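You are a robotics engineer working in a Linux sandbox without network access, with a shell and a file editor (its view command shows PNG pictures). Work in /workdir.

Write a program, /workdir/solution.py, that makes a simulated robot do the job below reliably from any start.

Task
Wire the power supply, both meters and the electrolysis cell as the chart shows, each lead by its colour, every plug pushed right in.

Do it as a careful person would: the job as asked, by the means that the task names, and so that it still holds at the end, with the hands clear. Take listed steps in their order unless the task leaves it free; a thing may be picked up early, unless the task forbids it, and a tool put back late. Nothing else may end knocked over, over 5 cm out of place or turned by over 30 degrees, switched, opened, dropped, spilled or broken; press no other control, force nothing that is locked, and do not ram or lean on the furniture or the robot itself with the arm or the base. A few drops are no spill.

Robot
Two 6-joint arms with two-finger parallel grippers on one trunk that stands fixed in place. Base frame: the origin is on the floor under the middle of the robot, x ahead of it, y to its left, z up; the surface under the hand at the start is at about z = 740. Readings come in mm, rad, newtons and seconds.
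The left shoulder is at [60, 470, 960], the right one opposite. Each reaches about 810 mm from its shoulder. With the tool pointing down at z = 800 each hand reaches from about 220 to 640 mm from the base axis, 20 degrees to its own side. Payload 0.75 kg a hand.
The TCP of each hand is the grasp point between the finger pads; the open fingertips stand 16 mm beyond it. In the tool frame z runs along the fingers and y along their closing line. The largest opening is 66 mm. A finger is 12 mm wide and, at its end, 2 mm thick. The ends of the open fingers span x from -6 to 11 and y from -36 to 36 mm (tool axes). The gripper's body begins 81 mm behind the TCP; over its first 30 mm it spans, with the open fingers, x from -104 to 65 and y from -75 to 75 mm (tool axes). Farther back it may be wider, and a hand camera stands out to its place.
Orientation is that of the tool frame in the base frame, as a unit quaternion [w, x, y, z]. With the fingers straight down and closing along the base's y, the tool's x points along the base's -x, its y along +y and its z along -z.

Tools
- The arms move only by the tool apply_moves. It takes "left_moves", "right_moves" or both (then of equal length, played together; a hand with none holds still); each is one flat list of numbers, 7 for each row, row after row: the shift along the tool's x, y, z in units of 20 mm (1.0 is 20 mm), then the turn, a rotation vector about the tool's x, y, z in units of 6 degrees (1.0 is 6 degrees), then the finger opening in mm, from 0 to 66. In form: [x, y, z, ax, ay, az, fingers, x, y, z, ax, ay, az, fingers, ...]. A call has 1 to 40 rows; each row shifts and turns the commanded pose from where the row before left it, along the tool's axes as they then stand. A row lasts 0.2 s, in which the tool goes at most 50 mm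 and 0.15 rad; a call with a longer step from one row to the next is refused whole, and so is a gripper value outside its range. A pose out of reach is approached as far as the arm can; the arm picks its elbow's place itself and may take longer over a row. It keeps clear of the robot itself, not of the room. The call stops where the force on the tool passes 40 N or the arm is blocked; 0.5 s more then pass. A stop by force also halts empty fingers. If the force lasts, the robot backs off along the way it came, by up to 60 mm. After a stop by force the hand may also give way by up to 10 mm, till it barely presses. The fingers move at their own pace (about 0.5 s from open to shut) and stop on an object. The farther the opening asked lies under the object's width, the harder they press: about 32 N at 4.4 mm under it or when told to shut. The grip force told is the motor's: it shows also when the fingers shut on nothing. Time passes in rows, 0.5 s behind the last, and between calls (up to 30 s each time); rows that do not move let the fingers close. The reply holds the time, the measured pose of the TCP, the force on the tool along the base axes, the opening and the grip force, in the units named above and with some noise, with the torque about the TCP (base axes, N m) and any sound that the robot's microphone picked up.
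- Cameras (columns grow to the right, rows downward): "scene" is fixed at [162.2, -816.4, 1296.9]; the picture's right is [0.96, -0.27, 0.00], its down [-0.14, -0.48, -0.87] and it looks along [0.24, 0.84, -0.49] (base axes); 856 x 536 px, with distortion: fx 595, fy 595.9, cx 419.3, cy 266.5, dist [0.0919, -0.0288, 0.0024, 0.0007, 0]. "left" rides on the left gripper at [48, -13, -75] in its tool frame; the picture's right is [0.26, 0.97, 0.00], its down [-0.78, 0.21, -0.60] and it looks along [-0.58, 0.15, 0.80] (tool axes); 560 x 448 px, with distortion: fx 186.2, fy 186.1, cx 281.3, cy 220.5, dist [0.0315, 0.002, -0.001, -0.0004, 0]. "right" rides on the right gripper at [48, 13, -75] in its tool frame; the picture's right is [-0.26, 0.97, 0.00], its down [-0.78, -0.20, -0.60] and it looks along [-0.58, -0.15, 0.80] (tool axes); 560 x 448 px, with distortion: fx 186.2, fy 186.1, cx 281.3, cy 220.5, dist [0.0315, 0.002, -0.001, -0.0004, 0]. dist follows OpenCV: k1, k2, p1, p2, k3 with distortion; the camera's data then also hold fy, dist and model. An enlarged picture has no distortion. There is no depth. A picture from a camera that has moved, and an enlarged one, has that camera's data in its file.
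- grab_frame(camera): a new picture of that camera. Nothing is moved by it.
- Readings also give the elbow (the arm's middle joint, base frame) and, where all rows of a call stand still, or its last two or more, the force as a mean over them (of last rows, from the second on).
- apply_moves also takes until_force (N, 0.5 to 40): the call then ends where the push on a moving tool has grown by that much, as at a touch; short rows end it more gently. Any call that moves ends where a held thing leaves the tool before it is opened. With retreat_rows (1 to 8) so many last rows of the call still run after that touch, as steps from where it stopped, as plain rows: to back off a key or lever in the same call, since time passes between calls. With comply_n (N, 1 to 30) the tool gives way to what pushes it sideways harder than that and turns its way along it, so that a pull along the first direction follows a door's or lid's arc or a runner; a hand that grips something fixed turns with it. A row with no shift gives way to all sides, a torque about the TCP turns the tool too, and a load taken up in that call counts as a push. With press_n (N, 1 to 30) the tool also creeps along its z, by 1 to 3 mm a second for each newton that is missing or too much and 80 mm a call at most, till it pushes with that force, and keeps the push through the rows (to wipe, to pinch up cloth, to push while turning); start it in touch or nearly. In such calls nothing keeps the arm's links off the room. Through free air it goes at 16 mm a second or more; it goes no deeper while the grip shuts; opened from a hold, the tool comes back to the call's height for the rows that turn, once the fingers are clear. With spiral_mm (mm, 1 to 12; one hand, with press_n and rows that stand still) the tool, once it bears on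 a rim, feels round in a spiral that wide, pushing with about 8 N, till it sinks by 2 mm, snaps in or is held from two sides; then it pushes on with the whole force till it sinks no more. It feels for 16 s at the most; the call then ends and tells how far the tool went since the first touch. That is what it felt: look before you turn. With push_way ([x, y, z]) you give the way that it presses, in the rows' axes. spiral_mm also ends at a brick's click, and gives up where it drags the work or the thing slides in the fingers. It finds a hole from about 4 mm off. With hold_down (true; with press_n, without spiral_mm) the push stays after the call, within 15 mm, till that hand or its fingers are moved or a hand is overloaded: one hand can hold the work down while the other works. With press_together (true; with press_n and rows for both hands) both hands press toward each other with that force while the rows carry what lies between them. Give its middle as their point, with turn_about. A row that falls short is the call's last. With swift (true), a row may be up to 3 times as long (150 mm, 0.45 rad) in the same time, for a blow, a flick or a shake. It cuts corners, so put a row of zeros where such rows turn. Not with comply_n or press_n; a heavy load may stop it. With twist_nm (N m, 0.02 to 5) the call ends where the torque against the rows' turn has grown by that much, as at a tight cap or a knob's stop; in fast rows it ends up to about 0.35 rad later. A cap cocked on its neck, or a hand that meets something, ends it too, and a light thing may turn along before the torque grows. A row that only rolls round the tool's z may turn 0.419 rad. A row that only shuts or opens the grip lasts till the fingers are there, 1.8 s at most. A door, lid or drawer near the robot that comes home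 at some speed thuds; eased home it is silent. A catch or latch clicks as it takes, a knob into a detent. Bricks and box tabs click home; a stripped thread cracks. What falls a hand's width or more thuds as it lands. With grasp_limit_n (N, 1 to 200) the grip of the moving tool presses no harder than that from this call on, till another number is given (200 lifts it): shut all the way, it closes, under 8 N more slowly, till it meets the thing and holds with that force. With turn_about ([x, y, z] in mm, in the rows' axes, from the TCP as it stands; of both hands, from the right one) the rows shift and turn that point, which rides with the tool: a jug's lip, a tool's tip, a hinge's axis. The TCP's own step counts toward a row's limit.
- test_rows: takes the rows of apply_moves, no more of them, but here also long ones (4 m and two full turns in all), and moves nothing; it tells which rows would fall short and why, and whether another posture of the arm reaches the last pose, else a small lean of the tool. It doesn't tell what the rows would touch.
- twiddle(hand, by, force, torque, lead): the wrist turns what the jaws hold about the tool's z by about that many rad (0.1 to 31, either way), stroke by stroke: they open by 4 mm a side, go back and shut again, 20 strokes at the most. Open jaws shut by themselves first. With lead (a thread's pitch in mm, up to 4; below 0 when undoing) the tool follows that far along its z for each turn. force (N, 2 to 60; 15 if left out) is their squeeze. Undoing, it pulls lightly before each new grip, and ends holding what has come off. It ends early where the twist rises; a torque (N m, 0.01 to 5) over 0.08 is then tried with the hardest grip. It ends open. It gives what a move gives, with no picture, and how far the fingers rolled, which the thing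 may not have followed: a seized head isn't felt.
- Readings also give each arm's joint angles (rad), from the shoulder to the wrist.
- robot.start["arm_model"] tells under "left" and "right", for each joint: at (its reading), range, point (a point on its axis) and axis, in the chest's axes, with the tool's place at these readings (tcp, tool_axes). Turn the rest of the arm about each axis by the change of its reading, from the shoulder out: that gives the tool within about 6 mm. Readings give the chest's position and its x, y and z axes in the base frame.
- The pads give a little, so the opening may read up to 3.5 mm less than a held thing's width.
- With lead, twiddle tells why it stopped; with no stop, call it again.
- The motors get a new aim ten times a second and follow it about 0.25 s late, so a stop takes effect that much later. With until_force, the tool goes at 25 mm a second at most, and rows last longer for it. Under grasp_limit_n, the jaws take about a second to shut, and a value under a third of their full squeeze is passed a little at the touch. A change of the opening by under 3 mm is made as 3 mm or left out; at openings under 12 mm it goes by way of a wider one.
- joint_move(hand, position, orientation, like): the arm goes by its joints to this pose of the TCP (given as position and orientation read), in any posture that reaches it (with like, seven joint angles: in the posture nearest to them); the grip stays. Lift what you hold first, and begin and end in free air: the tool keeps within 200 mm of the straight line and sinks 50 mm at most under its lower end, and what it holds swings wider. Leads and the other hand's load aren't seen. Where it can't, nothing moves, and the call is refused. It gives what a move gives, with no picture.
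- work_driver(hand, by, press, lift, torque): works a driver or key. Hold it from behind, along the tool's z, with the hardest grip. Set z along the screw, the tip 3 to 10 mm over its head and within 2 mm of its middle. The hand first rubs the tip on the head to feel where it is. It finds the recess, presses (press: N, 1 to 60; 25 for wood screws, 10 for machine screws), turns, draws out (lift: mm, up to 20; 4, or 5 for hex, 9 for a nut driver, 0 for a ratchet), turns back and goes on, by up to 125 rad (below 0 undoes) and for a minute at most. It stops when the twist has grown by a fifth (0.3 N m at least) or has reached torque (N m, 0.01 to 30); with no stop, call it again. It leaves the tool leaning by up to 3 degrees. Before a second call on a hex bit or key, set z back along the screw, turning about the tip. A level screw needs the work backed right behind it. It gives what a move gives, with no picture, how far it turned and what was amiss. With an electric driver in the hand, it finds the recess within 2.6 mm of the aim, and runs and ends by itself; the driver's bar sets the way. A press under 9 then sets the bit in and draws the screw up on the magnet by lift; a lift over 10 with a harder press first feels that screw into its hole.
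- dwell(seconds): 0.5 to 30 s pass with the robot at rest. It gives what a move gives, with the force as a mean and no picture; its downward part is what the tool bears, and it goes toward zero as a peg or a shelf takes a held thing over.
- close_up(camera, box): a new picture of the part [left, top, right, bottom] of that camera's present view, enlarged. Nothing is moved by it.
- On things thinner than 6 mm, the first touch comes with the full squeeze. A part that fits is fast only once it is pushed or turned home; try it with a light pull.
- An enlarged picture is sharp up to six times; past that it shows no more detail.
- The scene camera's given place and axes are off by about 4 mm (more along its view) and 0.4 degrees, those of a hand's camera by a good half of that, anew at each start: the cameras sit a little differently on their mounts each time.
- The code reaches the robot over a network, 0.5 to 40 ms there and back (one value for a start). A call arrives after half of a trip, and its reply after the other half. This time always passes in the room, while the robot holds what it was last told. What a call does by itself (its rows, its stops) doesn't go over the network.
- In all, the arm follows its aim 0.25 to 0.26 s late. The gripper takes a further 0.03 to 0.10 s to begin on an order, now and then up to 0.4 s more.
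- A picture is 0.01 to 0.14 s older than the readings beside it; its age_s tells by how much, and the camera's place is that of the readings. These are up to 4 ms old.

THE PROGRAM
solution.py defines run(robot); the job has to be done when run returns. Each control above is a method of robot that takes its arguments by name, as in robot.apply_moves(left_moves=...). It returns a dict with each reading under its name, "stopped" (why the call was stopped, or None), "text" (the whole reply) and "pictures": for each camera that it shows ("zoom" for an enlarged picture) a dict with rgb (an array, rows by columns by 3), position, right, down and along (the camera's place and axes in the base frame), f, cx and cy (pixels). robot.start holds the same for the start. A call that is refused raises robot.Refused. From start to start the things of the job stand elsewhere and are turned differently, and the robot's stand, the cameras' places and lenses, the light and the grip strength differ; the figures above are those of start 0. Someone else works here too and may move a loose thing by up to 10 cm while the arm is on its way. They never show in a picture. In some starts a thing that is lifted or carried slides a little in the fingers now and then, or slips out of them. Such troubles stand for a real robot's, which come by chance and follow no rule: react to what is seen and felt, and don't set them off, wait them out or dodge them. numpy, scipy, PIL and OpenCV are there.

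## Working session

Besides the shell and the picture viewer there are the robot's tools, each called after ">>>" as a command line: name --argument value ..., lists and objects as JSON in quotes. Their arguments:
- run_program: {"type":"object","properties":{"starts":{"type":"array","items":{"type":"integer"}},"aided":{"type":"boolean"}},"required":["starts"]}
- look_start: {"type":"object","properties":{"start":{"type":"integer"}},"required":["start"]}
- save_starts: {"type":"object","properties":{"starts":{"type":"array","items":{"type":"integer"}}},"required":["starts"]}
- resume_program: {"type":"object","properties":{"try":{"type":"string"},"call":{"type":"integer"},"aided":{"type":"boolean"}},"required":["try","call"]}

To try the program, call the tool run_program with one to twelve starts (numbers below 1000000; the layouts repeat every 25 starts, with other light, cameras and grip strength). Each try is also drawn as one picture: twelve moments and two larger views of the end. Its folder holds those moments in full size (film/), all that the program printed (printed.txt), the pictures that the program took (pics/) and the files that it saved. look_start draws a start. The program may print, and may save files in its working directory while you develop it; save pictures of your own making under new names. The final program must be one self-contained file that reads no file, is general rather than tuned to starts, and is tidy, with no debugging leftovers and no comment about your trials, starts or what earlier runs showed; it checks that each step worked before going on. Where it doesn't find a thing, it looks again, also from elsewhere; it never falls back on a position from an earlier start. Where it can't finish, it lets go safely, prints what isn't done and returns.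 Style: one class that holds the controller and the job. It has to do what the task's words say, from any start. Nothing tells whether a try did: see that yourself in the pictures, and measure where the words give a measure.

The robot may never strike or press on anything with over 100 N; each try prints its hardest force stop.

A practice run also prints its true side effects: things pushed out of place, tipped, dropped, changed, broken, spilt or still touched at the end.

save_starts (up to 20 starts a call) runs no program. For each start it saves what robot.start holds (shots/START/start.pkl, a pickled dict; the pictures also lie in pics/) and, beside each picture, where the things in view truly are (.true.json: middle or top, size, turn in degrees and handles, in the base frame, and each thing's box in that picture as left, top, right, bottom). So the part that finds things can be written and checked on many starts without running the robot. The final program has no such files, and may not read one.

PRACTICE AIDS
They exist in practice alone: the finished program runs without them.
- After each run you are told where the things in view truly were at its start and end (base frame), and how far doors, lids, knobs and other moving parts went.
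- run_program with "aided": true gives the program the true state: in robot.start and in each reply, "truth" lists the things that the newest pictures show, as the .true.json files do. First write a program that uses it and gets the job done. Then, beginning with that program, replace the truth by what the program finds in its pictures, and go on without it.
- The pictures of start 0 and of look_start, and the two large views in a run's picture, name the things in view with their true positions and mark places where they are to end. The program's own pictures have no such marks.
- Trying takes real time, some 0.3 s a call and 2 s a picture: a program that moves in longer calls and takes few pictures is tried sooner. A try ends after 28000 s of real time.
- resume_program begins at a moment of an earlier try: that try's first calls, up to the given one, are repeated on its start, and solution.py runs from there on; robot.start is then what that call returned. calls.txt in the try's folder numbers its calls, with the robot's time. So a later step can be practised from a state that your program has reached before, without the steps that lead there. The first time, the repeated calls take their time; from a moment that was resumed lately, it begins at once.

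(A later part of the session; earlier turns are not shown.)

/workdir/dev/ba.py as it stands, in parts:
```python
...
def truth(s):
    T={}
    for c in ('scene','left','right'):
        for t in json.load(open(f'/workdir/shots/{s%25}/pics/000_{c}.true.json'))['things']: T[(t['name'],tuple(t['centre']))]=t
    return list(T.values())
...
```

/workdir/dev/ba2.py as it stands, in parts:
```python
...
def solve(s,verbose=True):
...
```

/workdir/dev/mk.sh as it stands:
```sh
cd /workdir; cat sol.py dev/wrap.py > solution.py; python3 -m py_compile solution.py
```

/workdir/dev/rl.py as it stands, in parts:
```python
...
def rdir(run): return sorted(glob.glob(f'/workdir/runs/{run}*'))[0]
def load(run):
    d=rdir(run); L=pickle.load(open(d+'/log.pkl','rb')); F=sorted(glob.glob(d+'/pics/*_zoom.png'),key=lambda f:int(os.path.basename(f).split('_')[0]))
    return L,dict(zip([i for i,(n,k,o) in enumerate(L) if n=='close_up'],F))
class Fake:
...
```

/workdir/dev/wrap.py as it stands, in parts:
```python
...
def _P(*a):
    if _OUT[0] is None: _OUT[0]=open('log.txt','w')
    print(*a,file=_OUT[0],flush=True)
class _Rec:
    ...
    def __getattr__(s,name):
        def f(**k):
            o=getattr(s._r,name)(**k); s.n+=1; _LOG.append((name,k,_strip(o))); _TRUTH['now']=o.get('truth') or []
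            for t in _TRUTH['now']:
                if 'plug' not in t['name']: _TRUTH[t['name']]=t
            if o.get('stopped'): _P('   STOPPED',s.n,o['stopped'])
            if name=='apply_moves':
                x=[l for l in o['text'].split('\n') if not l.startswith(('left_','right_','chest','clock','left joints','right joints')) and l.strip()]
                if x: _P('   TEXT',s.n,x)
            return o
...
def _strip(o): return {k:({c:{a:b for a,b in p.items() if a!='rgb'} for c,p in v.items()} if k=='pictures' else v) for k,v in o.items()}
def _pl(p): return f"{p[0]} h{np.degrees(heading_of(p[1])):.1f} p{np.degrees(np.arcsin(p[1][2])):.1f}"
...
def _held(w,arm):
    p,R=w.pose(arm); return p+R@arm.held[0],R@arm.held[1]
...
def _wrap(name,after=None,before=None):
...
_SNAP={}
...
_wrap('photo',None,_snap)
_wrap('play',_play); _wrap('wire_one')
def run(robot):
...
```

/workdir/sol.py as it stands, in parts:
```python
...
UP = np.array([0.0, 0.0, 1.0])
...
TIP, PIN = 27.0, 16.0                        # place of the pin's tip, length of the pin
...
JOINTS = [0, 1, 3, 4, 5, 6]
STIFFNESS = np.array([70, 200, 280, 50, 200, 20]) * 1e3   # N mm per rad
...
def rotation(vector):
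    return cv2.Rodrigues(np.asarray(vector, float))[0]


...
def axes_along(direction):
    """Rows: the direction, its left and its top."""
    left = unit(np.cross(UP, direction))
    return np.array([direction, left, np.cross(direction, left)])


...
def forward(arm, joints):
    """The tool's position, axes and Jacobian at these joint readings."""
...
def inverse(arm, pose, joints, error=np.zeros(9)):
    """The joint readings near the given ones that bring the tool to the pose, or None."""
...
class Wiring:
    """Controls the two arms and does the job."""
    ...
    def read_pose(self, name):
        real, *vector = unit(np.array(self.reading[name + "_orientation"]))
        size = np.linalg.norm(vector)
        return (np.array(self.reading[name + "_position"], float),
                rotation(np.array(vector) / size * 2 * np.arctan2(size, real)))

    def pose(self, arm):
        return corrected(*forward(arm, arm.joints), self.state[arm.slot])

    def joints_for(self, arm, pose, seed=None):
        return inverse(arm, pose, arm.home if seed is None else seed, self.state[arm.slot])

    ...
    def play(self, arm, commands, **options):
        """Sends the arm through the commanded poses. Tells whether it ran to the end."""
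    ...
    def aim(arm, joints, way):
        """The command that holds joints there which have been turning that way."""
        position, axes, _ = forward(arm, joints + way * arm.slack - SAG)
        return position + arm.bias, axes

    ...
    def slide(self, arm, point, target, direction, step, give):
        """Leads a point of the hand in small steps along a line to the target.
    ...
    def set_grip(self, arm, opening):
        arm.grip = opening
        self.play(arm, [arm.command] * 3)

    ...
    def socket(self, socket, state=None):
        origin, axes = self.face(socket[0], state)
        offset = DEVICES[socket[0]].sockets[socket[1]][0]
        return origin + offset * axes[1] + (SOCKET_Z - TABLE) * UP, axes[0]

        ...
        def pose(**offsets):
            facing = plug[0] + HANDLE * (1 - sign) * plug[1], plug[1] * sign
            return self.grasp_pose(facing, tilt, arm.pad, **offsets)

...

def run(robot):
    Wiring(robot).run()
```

```bash
cd /workdir && python3 - <<'E'
s=open('dev/wrap.py').read()
s=s.replace("""                x=[l for l in o['text'].split('\\n') if not l.startswith(('left_','right_','chest','clock','left joints','right joints')) and l.strip()]""",
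"""                x=[l for l in o['text'].split('\\n') if not l.startswith(('left_','right_','chest','clock','left joints','right joints','stops so far','stopped in','truth')) and l.strip()]""")
s=s.replace("_P('   STOPPED',s.n,o['stopped'])","_P('   STOPPED',s.n,o['stopped'][:75])")
i=s.index("def run(robot):")
s=s[:i]+'''def _snap2(w,*a):
    _SNAP[('w',w.robot.n)]=(None,a,_pk.dumps({k:v for k,v in w.__dict__.items() if k not in('robot','reading')}),_strip(w.reading))
_wrap('wire_one',None,_snap2)
_RESUME=None; _EXP=None
def run(robot):
    r=_Rec(robot); t=_tm.time()
    try:
        if _RESUME:
            import glob as _g
            sn=_pk.load(open(_g.glob(f'/workdir/runs/{_RESUME[0]}*')[0]+'/snap.pkl','rb'))[_RESUME[1]]
            w=Wiring.__new__(Wiring); w.__dict__.update(_pk.loads(sn[2])); w.robot=r; w.reading=sn[3]; r.n=_RESUME[1] if isinstance(_RESUME[1],int) else _RESUME[1][1]
            Wiring.survey=lambda w:None
        else: w=Wiring(r)
        (_EXP or Wiring.run)(w); _P('END',len(w.plugged),'real',round(_tm.time()-t))
    except Exception: _P(_tb.format_exc()[-1500:]); print('CRASH')
    finally: _pk.dump(_LOG,open('log.pkl','wb')); _pk.dump(_SNAP,open('snap.pkl','wb'))
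'''
s=s.replace("_wrap('play',_play); _wrap('wire_one')","_wrap('play',_play)")
open('dev/wrap.py','w').write(s)
open('dev/mk.sh','w').write('cd /workdir; cat sol.py dev/wrap.py $1 > solution.py; python3 -m py_compile solution.py\n')
E
cat > dev/e1.py <<'E'
_RESUME=('015',149)
def _load(w,arm,so,loads,base=None):
    axes=axes_along(w.socket(so)[1]); joints=arm.joints if base is None else base
    jac=forward(arm,joints)[2]; way=np.sign(np.linalg.solve(jac,np.r_[axes[0],0,0,0]))
    lever=w.pose(arm)[1]@(arm.held[0]+15*arm.held[1])
    w.play(arm,[w.aim(arm,joints+jac.T@np.r_[l,np.cross(lever,l)]/STIFFNESS,way) for l in np.array(loads,float)@axes])
    _P('     load',loads[-1],'off',arm.command[0]-w.read_pose(arm.name)[0],'T',w.reading[arm.name+'_wrist_torque'])
def _EXP(w):
    arm=w.arms[1]; so=('cell',1); _TRUTH.update(so=so,c='green')
    mouth,inward=w.socket(so)
    w.slide(arm,arm.held[0]+TIP*arm.held[1],mouth+7*inward,inward,2.0,7)
    for f in (8,12,16):
        _load(w,arm,so,[(f,0,0)])
    _load(w,arm,so,[(16,0,4),(16,0,-4),(16,0,0)])
    _load(w,arm,so,[(8,0,0),(0,0,0)])
    w.set_grip(arm,18); w.set_grip(arm,0)
    for f in (8,12,15,18,20,22):
        _load(w,arm,so,[(f,0,0)])
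        if 'snap' in w.heard: break
E
sh dev/mk.sh dev/e1.py
```

```text
(no output)
```

>>> resume_program --try "015_start0" --call 149 --aided true

```text
start 0: the program ran to its end; ended at 172 s after 22 calls; force stops 1, the hardest at 40 N; side effects: el green lead a is still touched; picture: runs/016_start0/film.png
truly, at the start (base frame, mm): red lead middle [359.0, 265.0, 743.0]; red plug middle [449.0, 325.0, 746.0], turned -84.0 degrees; red plug middle [460.0, 226.0, 746.0], turned -84.0 degrees; yellow lead middle [334.0, 39.0, 743.0]; yellow plug middle [429.0, 93.0, 746.0], turned -88.0 degrees; yellow plug middle [432.0, -7.0, 746.0], turned -88.0 degrees; black lead middle [311.0, -18.0, 742.0]; black plug middle [460.0, 176.0, 746.0], turned -90.0 degrees; black plug middle [458.0, -214.0, 746.0], turned -90.0 degrees; green lead middle [351.0, -84.0, 743.0]; green plug middle [458.0, -44.0, 746.0], turned -99.0 degrees; green plug middle [442.0, -153.0, 746.0], turned -99.0 degrees; blue lead middle [380.0, -316.0, 743.0]; blue plug middle [487.0, -295.0, 746.0], turned -106.0 degrees; blue plug middle [459.0, -391.0, 746.0], turned -106.0 degrees; ammeter middle [592.0, 77.0, 801.0], turned -94.0 degrees
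truly, at the end (base frame, mm): red lead middle [359.0, 265.0, 743.0]; red plug middle [449.0, 325.0, 746.0], turned -84.0 degrees; red plug middle [460.0, 226.0, 746.0], turned -84.0 degrees; yellow lead middle [334.0, 39.0, 743.0]; yellow plug middle [429.0, 93.0, 746.0], turned -88.0 degrees; yellow plug middle [432.0, -7.0, 746.0], turned -88.0 degrees; black lead middle [311.0, -18.0, 742.0]; black plug middle [460.0, 176.0, 746.0], turned -90.0 degrees; black plug middle [458.0, -214.0, 746.0], turned -90.0 degrees; green lead middle [387.0, -99.0, 752.0]; green plug middle [518.0, -75.0, 777.0], turned -86.0 degrees; green plug middle [447.0, -161.0, 746.0], turned -91.0 degrees; blue lead middle [435.0, -245.0, 760.0]; blue plug middle [525.0, -165.0, 776.0], turned -90.0 degrees; blue plug middle [525.0, -324.0, 775.0], turned -90.0 degrees; electrolysis cell middle [596.0, -99.0, 814.0], turned -90.0 degrees
```

```bash
cd /workdir && cut -c1-170 runs/016_start0/log.txt | tail -32
```

```text
[153 158s] play tip [ 1.9  0.1 -0.5] F [-6.1, -7.4, 1.1] w 10.4 true [505.0, -79.0, 775.0] h3 p0 true [ 531.1 -104.1] 3
[154 158s] play tip [ 3.5 -0.4 -0.8] F [-7.1, -6.6, 1.1] w 10.4 true [506.0, -79.0, 775.0] h3 p0 true [ 531.1 -104.1] 3
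[155 159s] play tip [ 4.1 -0.5 -1. ] F [-6.6, -7.8, 1.6] w 10.4 true [507.0, -79.0, 775.0] h3 p0 true [ 531.1 -104.1] 3
[156 160s] play tip [ 4.6 -0.4 -1. ] F [-9.3, -8.4, 1.8] w 10.4 true [507.0, -79.0, 775.0] h3 p0 true [ 531.1 -104.1] 3
[157 160s] play tip [ 5.5 -0.3 -1.2] F [-11.4, -11.3, 3.3] w 10.4 true [508.0, -79.0, 775.0] h3 p-1 true [ 531.1 -104.1] 3
[158 161s] play tip [ 6.4 -0.2 -1.2] F [-12.4, -11.3, 3.2] w 10.4 true [509.0, -79.0, 775.0] h3 p-1 true [ 531.1 -104.1] 3
[159 162s] play tip [ 8.9 -1.  -0.4] F [-3.4, 2.9, -4.0] w 10.4 true [512.0, -79.0, 776.0] h4 p-1 true [ 531.1 -104.1] 3
     load (8, 0, 0) off [ 20.2 -15.6   3.6] T [-0.07, 0.3, -0.03]
[160 163s] play tip [ 9.6 -1.2 -0.5] F [-11.5, -1.0, -2.7] w 10.4 true [512.0, -79.0, 776.0] h4 p-1 true [ 531.1 -104.1] 3
     load (12, 0, 0) off [ 32.3 -25.4   7.6] T [0.04, 0.37, 0.06]
[161 163s] play tip [10.8 -0.5 -0.1] F [-18.1, -3.0, -4.6] w 10.4 true [513.0, -79.0, 776.0] h5 p-2 true [ 532.  -102.1] 2
     load (16, 0, 0) off [ 41.9 -35.9  10.6] T [0.13, 0.26, 0.04]
[162 164s] play tip [12.9  0.9  0.6] F [-17.4, -3.2, -3.5] w 10.4 true [515.0, -77.0, 776.0] h5 p-2 true [ 534. -101.] 1
     load (16, 0, 0) off [ 41.2 -37.1  10.4] T [0.13, 0.0, 0.06]
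[163 165s] play tip [12.8  1.5  0.4] F [-8.7, -8.5, 3.8] w 10.4 true [515.0, -77.0, 776.0] h5 p-2 true [ 533. -101.] 1
     load (0, 0, 0) off [ 1.4  0.4 -2.3] T [0.04, -0.22, -0.06]
[164 167s] play tip [14.   2.2  0.7] F [-5.5, -5.5, 1.3] w 18.4 true [515.0, -75.0, 774.0] h0 p2 true [ 533. -101.] 1
[165 168s] play tip [14.   1.7  0.7] F [-5.9, -6.1, 2.1] w 10.4 true [515.0, -77.0, 774.0] h4 p3 true [ 533. -101.] 1
[165 168s] set_grip 0 pad [513.2 -75.2 778.4] F [-5.9, -6.1, 2.1]
[166 169s] play tip [14.5  1.3  0.3] F [-16.6, -7.6, 2.8] w 10.3 true [515.0, -77.0, 774.0] h4 p2 true [ 533. -101.] 1
     load (8, 0, 0) off [ 22.3 -17.    4.5] T [-0.03, 0.16, -0.13]
[167 170s] play tip [14.5  1.1  0.3] F [-17.6, -5.6, 2.3] w 10.3 true [515.0, -77.0, 774.0] h4 p2 true [ 533. -101.] 1
     load (12, 0, 0) off [ 33.3 -26.6   7.6] T [0.05, 0.22, -0.08]
[168 170s] play tip [15.5  1.9  1.7] F [-18.2, -3.9, -1.1] w 10.3 true [516.0, -76.0, 775.0] h4 p1 true [ 534. -101.] 1
     load (15, 0, 0) off [ 40.1 -35.    8.9] T [0.24, 0.31, 0.02]
[169 171s] play tip [17.1  2.4  2.9] F [-18.6, -1.7, -3.4] w 10.3 true [517.0, -76.0, 776.0] h5 p-1 true [535. -99.] 0
     load (18, 0, 0) off [ 47.  -42.2  11.5] T [0.2, 0.37, -0.07]
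[170 172s] play tip [18.   3.2  3.8] F [-23.5, -2.9, -3.8] w 10.3 true [518.0, -75.0, 776.0] h4 p-2 true [536. -99.] 0
     load (20, 0, 0) off [ 52.8 -48.3  13.5] T [0.18, 0.14, -0.02]
[171 172s] play tip [18.1  3.2  3.8] F [-24.6, -3.1, -5.5] w 10.3 true [518.0, -75.0, 777.0] h4 p-2 true [536. -99.] 0
     load (22, 0, 0) off [ 58.6 -52.9  15.9] T [0.23, 0.32, 0.0]
END 2 real 15
```

```bash
cd /workdir && cat > dev/e1.py <<'E'
_RESUME=('015',149)
def _load(w,arm,so,loads,yaw=0,pitch=0,ahead=0):
    axes=axes_along(w.socket(so)[1]); p,R=w.pose(arm); pin=p+R@(arm.held[0]+18*arm.held[1]); cm=[]
    for l in np.array(loads,float):
        T=rotation(np.radians(l[3])*UP+np.radians(-l[4])*axes[1]); pose=(pin+T@(p-pin)+ahead*axes[0],T@R)
        joints=w.joints_for(arm,pose,arm.joints); jac=forward(arm,joints)[2]; way=np.sign(np.linalg.solve(jac,np.r_[axes[0],0,0,0])); f=l[:3]@axes
        cm.append(w.aim(arm,joints+jac.T@np.r_[f,np.cross(pin-pose[0],f)]/STIFFNESS,way))
    w.play(arm,cm)
    _P('     load',loads[-1],'off',arm.command[0]-w.read_pose(arm.name)[0],'T',w.reading[arm.name+'_wrist_torque'],'hand',_pl(_held(w,arm)))
def _EXP(w):
    arm=w.arms[1]; so=('cell',1); _TRUTH.update(so=so,c='green')
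    mouth,inward=w.socket(so)
    w.slide(arm,arm.held[0]+TIP*arm.held[1],mouth+4*inward,inward,2.0,4)
    for f in (8,12,16,18):
        _load(w,arm,so,[(f,0,0,0,0)])
    for k in range(6):
        _load(w,arm,so,[(18,0,0,-1.5,0)])
        if 'snap' in w.heard: return
    for k in range(4):
        _load(w,arm,so,[(18,0,0,0,1.5)])
        if 'snap' in w.heard: return
E
sh dev/mk.sh dev/e1.py
```

```text
(no output)
```

>>> resume_program --try "015_start0" --call 149 --aided true

```text
start 0: the program ran to its end; ended at 168 s after 17 calls; force stops 0; side effects: el green lead a is still touched; picture: runs/017_start0/film.png
truly, at the start (base frame, mm): red lead middle [359.0, 265.0, 743.0]; red plug middle [449.0, 325.0, 746.0], turned -84.0 degrees; red plug middle [460.0, 226.0, 746.0], turned -84.0 degrees; yellow lead middle [334.0, 39.0, 743.0]; yellow plug middle [429.0, 93.0, 746.0], turned -88.0 degrees; yellow plug middle [432.0, -7.0, 746.0], turned -88.0 degrees; black lead middle [311.0, -18.0, 742.0]; black plug middle [460.0, 176.0, 746.0], turned -90.0 degrees; black plug middle [458.0, -214.0, 746.0], turned -90.0 degrees; green lead middle [351.0, -84.0, 743.0]; green plug middle [458.0, -44.0, 746.0], turned -99.0 degrees; green plug middle [442.0, -153.0, 746.0], turned -99.0 degrees; blue lead middle [380.0, -316.0, 743.0]; blue plug middle [487.0, -295.0, 746.0], turned -106.0 degrees; blue plug middle [459.0, -391.0, 746.0], turned -106.0 degrees; ammeter middle [592.0, 77.0, 801.0], turned -94.0 degrees
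truly, at the end (base frame, mm): red lead middle [359.0, 265.0, 743.0]; red plug middle [449.0, 325.0, 746.0], turned -84.0 degrees; red plug middle [460.0, 226.0, 746.0], turned -84.0 degrees; yellow lead middle [334.0, 39.0, 743.0]; yellow plug middle [429.0, 93.0, 746.0], turned -88.0 degrees; yellow plug middle [432.0, -7.0, 746.0], turned -88.0 degrees; black lead middle [311.0, -18.0, 742.0]; black plug middle [460.0, 176.0, 746.0], turned -90.0 degrees; black plug middle [458.0, -214.0, 746.0], turned -90.0 degrees; green lead middle [393.0, -95.0, 752.0]; green plug middle [525.0, -74.0, 776.0], turned -88.0 degrees; green plug middle [449.0, -163.0, 746.0], turned -95.0 degrees; blue lead middle [435.0, -245.0, 760.0]; blue plug middle [525.0, -165.0, 776.0], turned -90.0 degrees; blue plug middle [525.0, -324.0, 775.0], turned -90.0 degrees; electrolysis cell middle [596.0, -99.0, 814.0], turned -90.0 degrees
```

```bash
cd /workdir && cut -c1-170 runs/017_start0/log.txt | tail -30
```

```text
[152 157s] play tip [ 1.2 -0.1  0.5] F [-4.6, -4.8, 0.5] w 10.4 true [504.0, -79.0, 776.0] h3 p0 true [ 531.1 -104.1] 3
[153 158s] play tip [ 3.3 -0.5 -1.2] F [-4.4, -6.1, 0.6] w 10.4 true [506.0, -79.0, 775.0] h3 p0 true [ 531.1 -104.1] 3
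[154 159s] play tip [ 5.5 -0.6 -1. ] F [-10.1, -2.8, -0.7] w 10.4 true [508.0, -79.0, 775.0] h4 p0 true [ 531.1 -104.1] 3
     load (8, 0, 0, 0, 0) off [ 20.4 -16.    4.2] T [0.07, 0.11, 0.13] hand [513.2 -77.2 774.4] h3.3 p0.2
[155 159s] play tip [ 7.8 -1.  -0.2] F [-8.5, 1.7, -2.7] w 10.4 true [511.0, -80.0, 775.0] h5 p-1 true [ 531.1 -104.1] 3
     load (12, 0, 0, 0, 0) off [ 30.7 -24.8   7.1] T [-0.03, 0.39, 0.04] hand [515.5 -77.8 774.9] h4.2 p0.7
[156 160s] play tip [ 9.2 -1.   0.4] F [-11.7, 0.9, -4.8] w 10.4 true [512.0, -80.0, 775.0] h6 p-1 true [ 531.1 -104.1] 3
     load (16, 0, 0, 0, 0) off [ 41.5 -34.7  10.4] T [-0.05, 0.47, -0.02] hand [516.9 -78.2 775.4] h5.0 p1.0
[157 161s] play tip [ 9.6 -0.9  0.5] F [-18.3, -1.2, -3.8] w 10.4 true [512.0, -80.0, 776.0] h7 p-1 true [ 531.1 -104.1] 3
     load (18, 0, 0, 0, 0) off [ 47.2 -39.7  12.4] T [0.01, 0.41, -0.02] hand [517.3 -78.4 775.4] h5.7 p1.1
[158 162s] play tip [10.7 -0.1  1.1] F [-18.7, -0.8, -3.1] w 10.4 true [513.0, -79.0, 776.0] h6 p-1 true [ 532.  -103.1] 2
     load (18, 0, 0, -1.5, 0) off [ 46.6 -40.6  12.1] T [0.23, 0.34, 0.06] hand [518.5 -77.3 775.8] h5.2 p1.6
[159 163s] play tip [12.7  1.3  2.9] F [-14.8, 2.2, -3.8] w 10.4 true [515.0, -77.0, 777.0] h5 p-2 true [ 534. -101.] 1
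     load (18, 0, 0, -1.5, 0) off [ 46.1 -41.6  11. ] T [0.12, 0.41, 0.01] hand [520.3 -75.4 777.4] h4.4 p2.2
[160 163s] play tip [14.2  2.6  4. ] F [-18.1, -0.4, -4.5] w 10.4 true [516.0, -76.0, 778.0] h5 p-2 true [ 535. -100.] 1
     load (18, 0, 0, -1.5, 0) off [ 46.6 -41.7  11.4] T [0.28, 0.33, 0.09] hand [521.7 -73.9 778.4] h4.0 p2.3
[161 164s] play tip [16.2  4.   5.8] F [-19.1, -2.3, -5.4] w 10.4 true [518.0, -74.0, 779.0] h4 p-3 true [537. -99.] 0
     load (18, 0, 0, -1.5, 0) off [ 46.5 -42.5  11. ] T [0.15, 0.27, 0.15] hand [523.7 -72.1 779.9] h3.2 p2.9
[162 165s] play tip [16.4  3.9  5.5] F [-21.2, -3.7, -1.6] w 10.4 true [518.0, -74.0, 779.0] h3 p-3 true [537. -99.] 0
     load (18, 0, 0, -1.5, 0) off [ 48.3 -41.5  12.6] T [0.2, 0.38, 0.04] hand [523.9 -71.8 779.7] h2.5 p2.8
[163 166s] play tip [16.6  3.9  4.3] F [-22.6, -5.3, -1.7] w 10.4 true [518.0, -74.0, 778.0] h2 p-3 true [537. -99.] 0
     load (18, 0, 0, -1.5, 0) off [ 48.5 -41.6  13.8] T [0.14, 0.27, 0.09] hand [524.1 -71.5 778.4] h1.9 p2.9
[164 166s] play tip [17.7  3.9  4.1] F [-17.8, 3.5, -1.0] w 10.4 true [520.0, -74.0, 777.0] h2 p-2 true [536. -99.] 0
     load (18, 0, 0, 0, 1.5) off [ 47.2 -41.9  12.7] T [-0.05, 0.48, -0.19] hand [525.2 -71.3 777.6] h1.6 p4.2
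[165 167s] play tip [18.6  4.2  3.9] F [-17.1, 1.6, -3.0] w 10.4 true [521.0, -74.0, 776.0] h2 p-1 true [536. -99.] 0
     load (18, 0, 0, 0, 1.5) off [ 47.2 -41.9  12.5] T [-0.09, 0.56, -0.24] hand [526.1 -70.9 776.9] h1.5 p5.2
   TEXT 166 ['heard: snap']
[166 168s] play tip [22.4  4.3  5.5] F [-14.4, 3.7, -2.3] w 10.4 true [525.0, -74.0, 776.0] h2 p-1 true [536. -99.] 0
     load (18, 0, 0, 0, 1.5) off [ 44.3 -41.7  11.2] T [-0.08, 0.48, -0.17] hand [530.  -70.7 777.7] h1.4 p7.0
END 2 real 11
```

```bash
cd /workdir && cat > dev/t7.py <<'E'
import sys,json; sys.path[:0]=['/workdir/dev']
import numpy as np
from ba import truth
W={'power supply':80,'ammeter':55,'electrolysis cell':95,'voltmeter':55}
for s in range(25):
    T=truth(s); T=T if isinstance(T,list) else list(T.values())
    o=f"{s:2d} "
    for n,w in W.items():
        t=[t for t in T if t['name']==n]
        if not t: o+=' '*22; continue
        t=t[0]; h=np.radians(t['yaw']+90); x,y=t['centre'][:2]
        o+=f"{x-60:4.0f},{y:4.0f} h{np.degrees(h):3.0f} r{x+60*np.cos(h)+w*abs(np.sin(h)):4.0f}|"
    for c in('blue','green','yellow','red','black'):
        P=sorted([t for t in T if t['name']==c+' plug'],key=lambda t:-t['centre'][1])
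        o+=' '+c[0 if c!='black' else 4]+' '+'/'.join(f"{p['centre'][0]:.0f},{p['centre'][1]:.0f}" for p in P)
    print(o)
E
python3 dev/t7.py
```

```text
 0                        532,  77 h -4 r 656|                                             b 487,-295/459,-391 g 458,-44/442,-153 y 429,93/432,-7 r 449,325/460,226 k 460,176/458,-214
 1                        535,  87 h  0 r 655|                                             b 466,-302/480,-401 g 424,-37/414,-147 y 394,119/370,26 r 478,355/455,258 k 383,174/447,-225
 2                        484, 187 h  0 r 604|                                             b 415,-191/418,-290 g 423,61/426,-49 y 350,198/390,106 r 389,429/382,329 k 365,263/407,-125
 3                        483, 125 h -2 r 605|                                             b 421,-247/419,-347 g 427,34/435,-76 y 345,153/333,54 r 393,359/395,259 k 363,224/411,-163
 4                                              525,-104 h -7 r 656|                       b 442,-238/437,-338 g 434,-46/439,-156 y 399,97/451,12 r 444,324/403,233 k 447,185/441,-205
 5                                              475, -47 h -3 r 600|                       b 384,-219/375,-318 g 407,-12/363,-113 y 419,152/410,53 r 396,367/336,287 k 391,216/439,-171
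 6                        482, 129 h -2 r 604|                                             b 339,-142/341,-243 g 410,45/413,-65 y 350,182/386,90 r 390,410/371,312 k 423,241/436,-149
 7                        520,  38 h  3 r 643|                                             b 463,-349/494,-444 g 429,-113/460,-219 y 429,43/449,-55 r 430,292/465,199 k 453,134/383,-248
 8                                              485,  -3 h  0 r 605|                       b 396,-180/392,-280 g 413,54/352,-37 y 314,194/367,110 r 391,395/347,305 k 406,266/399,-124
 9                                                                    519,-285 h  4 r 643| b 418,-267/371,-340 g 445,-40/457,-150 y 457,119/444,19 r 365,332/394,236 k 439,188/441,-192
10                        520,  78 h -1 r 641|                                             b 460,-269/435,-366 g 464,-16/429,-120 y 443,136/456,39 r 465,370/461,270 k 450,183/387,-201
11                                                                    571,-227 h  4 r 695| b 411,-145/432,-245 g 480,12/475,-94 y 437,162/497,84 r 423,380/475,295 k 514,213/486,-176
12                        520,  94 h  0 r 640|                                             b 466,-197/465,-297 g 415,-47/435,-156 y 404,108/461,26 r 470,327/422,239 k 466,159/377,-220
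13                                              532,  -9 h -1 r 654|                       b 404,-181/443,-274 g 460,34/437,-73 y 393,179/402,99 r 401,407/399,307 k 435,260/454,-129
14                                                                    527,-283 h -9 r 655| b 460,-273/466,-373 g 450,-73/452,-183 y 442,88/468,-8 r 436,332/456,234 k 414,177/441,-212
15  524, 407 h  3 r 648|                                                                   b 459,-152/425,-246 g 443,80/402,-22 y 390,255/379,156 r 402,457/371,362 k 441,316/444,-74
16                                                                    474,-350 h -6 r 599| b 398,-311/391,-411 g 391,-52/401,-162 y 397,90/396,-10 r 413,316/417,216 k 412,128/400,-262
17                        514, 242 h -1 r 635|                                             b 467,-104/473,-204 g 462,206/459,96 y 448,253/390,172 r 473,515/438,421 k 468,339/464,-51
18                        523,  92 h  3 r 646|                                             b 488,-297/475,-397 g 467,-62/463,-172 y 446,138/420,42 r 353,304/402,228 k 410,170/432,-216
19                        535, 137 h  0 r 655|                                             b 433,-253/462,-349 g 472,-5/471,-115 y 413,65/390,-32 r 444,366/446,266 k 418,208/416,-177
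20  531, 309 h  0 r 651|                                                                   b 350,-141/364,-237 g 454,-22/470,-131 y 477,147/439,54 r 398,266/393,163 k 461,223/447,-167
21  527, 419 h  1 r 648|                                                                   b 407,-105/365,-196 g 481,198/483,88 y 346,202/380,112 r 443,493/460,395 k 442,335/431,-55
22                                                                    467,-226 h  5 r 592| b 376,-233/416,-324 g 401,20/380,-88 y 423,165/426,65 r 381,385/413,290 k 401,226/383,-164
23                                                                    480,-296 h  4 r 604| b 399,-256/389,-355 g 419,-58/419,-168 y 409,87/424,-12 r 331,211/331,109 k 408,192/399,-198
24                        477,  26 h -1 r 598|                                             b 394,-292/376,-390 g 401,-94/406,-204 y 417,76/422,-24 r 399,306/409,207 k 366,139/406,-249
```

```bash
cd /workdir && cat > dev/t8.py <<'E'
import sys; sys.path[:0]=['/workdir/dev']
from rl import *
np.set_printoptions(precision=2)
L0,_=load('015'); w=Wiring(Fake(L0)); a=w.arms[1]; X=[];Y=[]
sn=pickle.load(open(rdir('015')+'/snap.pkl','rb'))[149]
for run in('016','017'):
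    L,_=load(run); p,R=pickle.loads(sn[2])['arms'][1].command
    for n,k,o in L:
        if n!='apply_moves': continue
        w.reading=o
        for r in np.array(k['right_moves']).reshape(-1,7): p=p+R@r[:3]*20; R=R@rotation(np.radians(r[3:6]*6))
        q=inverse(a,w.read_pose('right'),np.array(o['right_joint angles'])[JOINTS]); e=inverse(a,(p,R),q)-q
        tau=-forward(a,q)[2].T@np.r_[o['right_ft_force'],np.array(o['right_wrist_torque'])*1e3]/1e3
        X.append(e);Y.append(tau)
for i,r in joints('015').items():
    if r.arm.name=='right' and not r.o['stopped']: X.append(r.e); Y.append(-r.J.T@np.r_[r.o['right_ft_force'],np.array(r.o['right_wrist_torque'])*1e3]/1e3)
X=np.array(X);Y=np.array(Y)
for j in range(6):
    c=np.polyfit(X[:,j],Y[:,j],1); print(j,'K',c,'res',np.std(Y[:,j]-np.polyval(c,X[:,j])).round(2),'e range mrad',(X[:,j].min()*1e3).round(),(X[:,j].max()*1e3).round())
for x,y in list(zip(X,Y))[7:38:2]: print((x*1e3).round(0),y)
E
python3 dev/t8.py
```

```text
0 K [73.41  0.23] res 0.46 e range mrad -120.0 7.0
1 K [50.63 -0.89] res 1.71 e range mrad -28.0 20.0
2 K [148.24  -0.03] res 1.24 e range mrad -41.0 20.0
3 K [41.22 -0.25] res 0.47 e range mrad -51.0 19.0
4 K [11.88 -0.93] res 0.94 e range mrad -12.0 19.0
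5 K [ 0.29 -0.  ] res 0.05 e range mrad -17.0 30.0
[ -7.  12. -24.  -3.  -4.  -8.] [ 0.44 -0.68 -4.04 -0.44 -2.7  -0.08]
[-40.   6. -21. -13.   6.   7.] [-2.59 -2.62 -1.58 -0.96 -0.1  -0.  ]
[-86.  -0. -26. -30.   1.   8.] [-5.91 -5.21 -6.19 -2.38 -2.08 -0.03]
[-2.  7. -6. -1. -4. -0.] [ 0.35  0.38 -2.46 -0.17 -1.93 -0.07]
[-1.  3.  3. -2. -9.  4.] [ 0.31 -0.05 -1.87 -0.18 -1.32 -0.01]
[-65.   4. -26. -25.   1.  -2.] [-4.47 -1.42 -4.38 -1.8  -2.37 -0.1 ]
[-97.  -1. -24. -40.  -3.   7.] [-6.63 -4.39 -5.48 -2.7  -1.9  -0.16]
[-120.   -2.  -33.  -50.   -4.   -1.] [-8.5  -6.41 -7.64 -3.43 -2.63 -0.11]
[ 0.  8. -9. -1.  3.  9.] [ 0.32 -0.8  -2.19 -0.18 -1.22  0.01]
[ -1.   8. -12.  -1.   2.   6.] [ 0.82 -0.82 -2.17 -0.06 -1.28  0.04]
[-63.   4. -28. -13.   9.   9.] [-4.16 -2.6  -2.58 -1.41 -0.55  0.04]
[-96.   1. -33. -35.   3.  12.] [-6.7  -4.71 -5.76 -2.47 -1.76 -0.04]
[-97.   2. -33. -30.  12.   3.] [-6.89 -3.78 -4.03 -2.34 -0.73 -0.06]
[-97.   2. -33. -31.  12.   3.] [-6.82 -5.63 -6.36 -2.6  -1.73  0.05]
[-98.  -1. -33. -36.   5.  11.] [-6.86 -4.2  -6.49 -2.71 -2.4   0.01]
[-96.  -4. -18. -51.  -6.  12.] [-7.39 -3.87 -4.49 -2.67 -1.03 -0.15]
```

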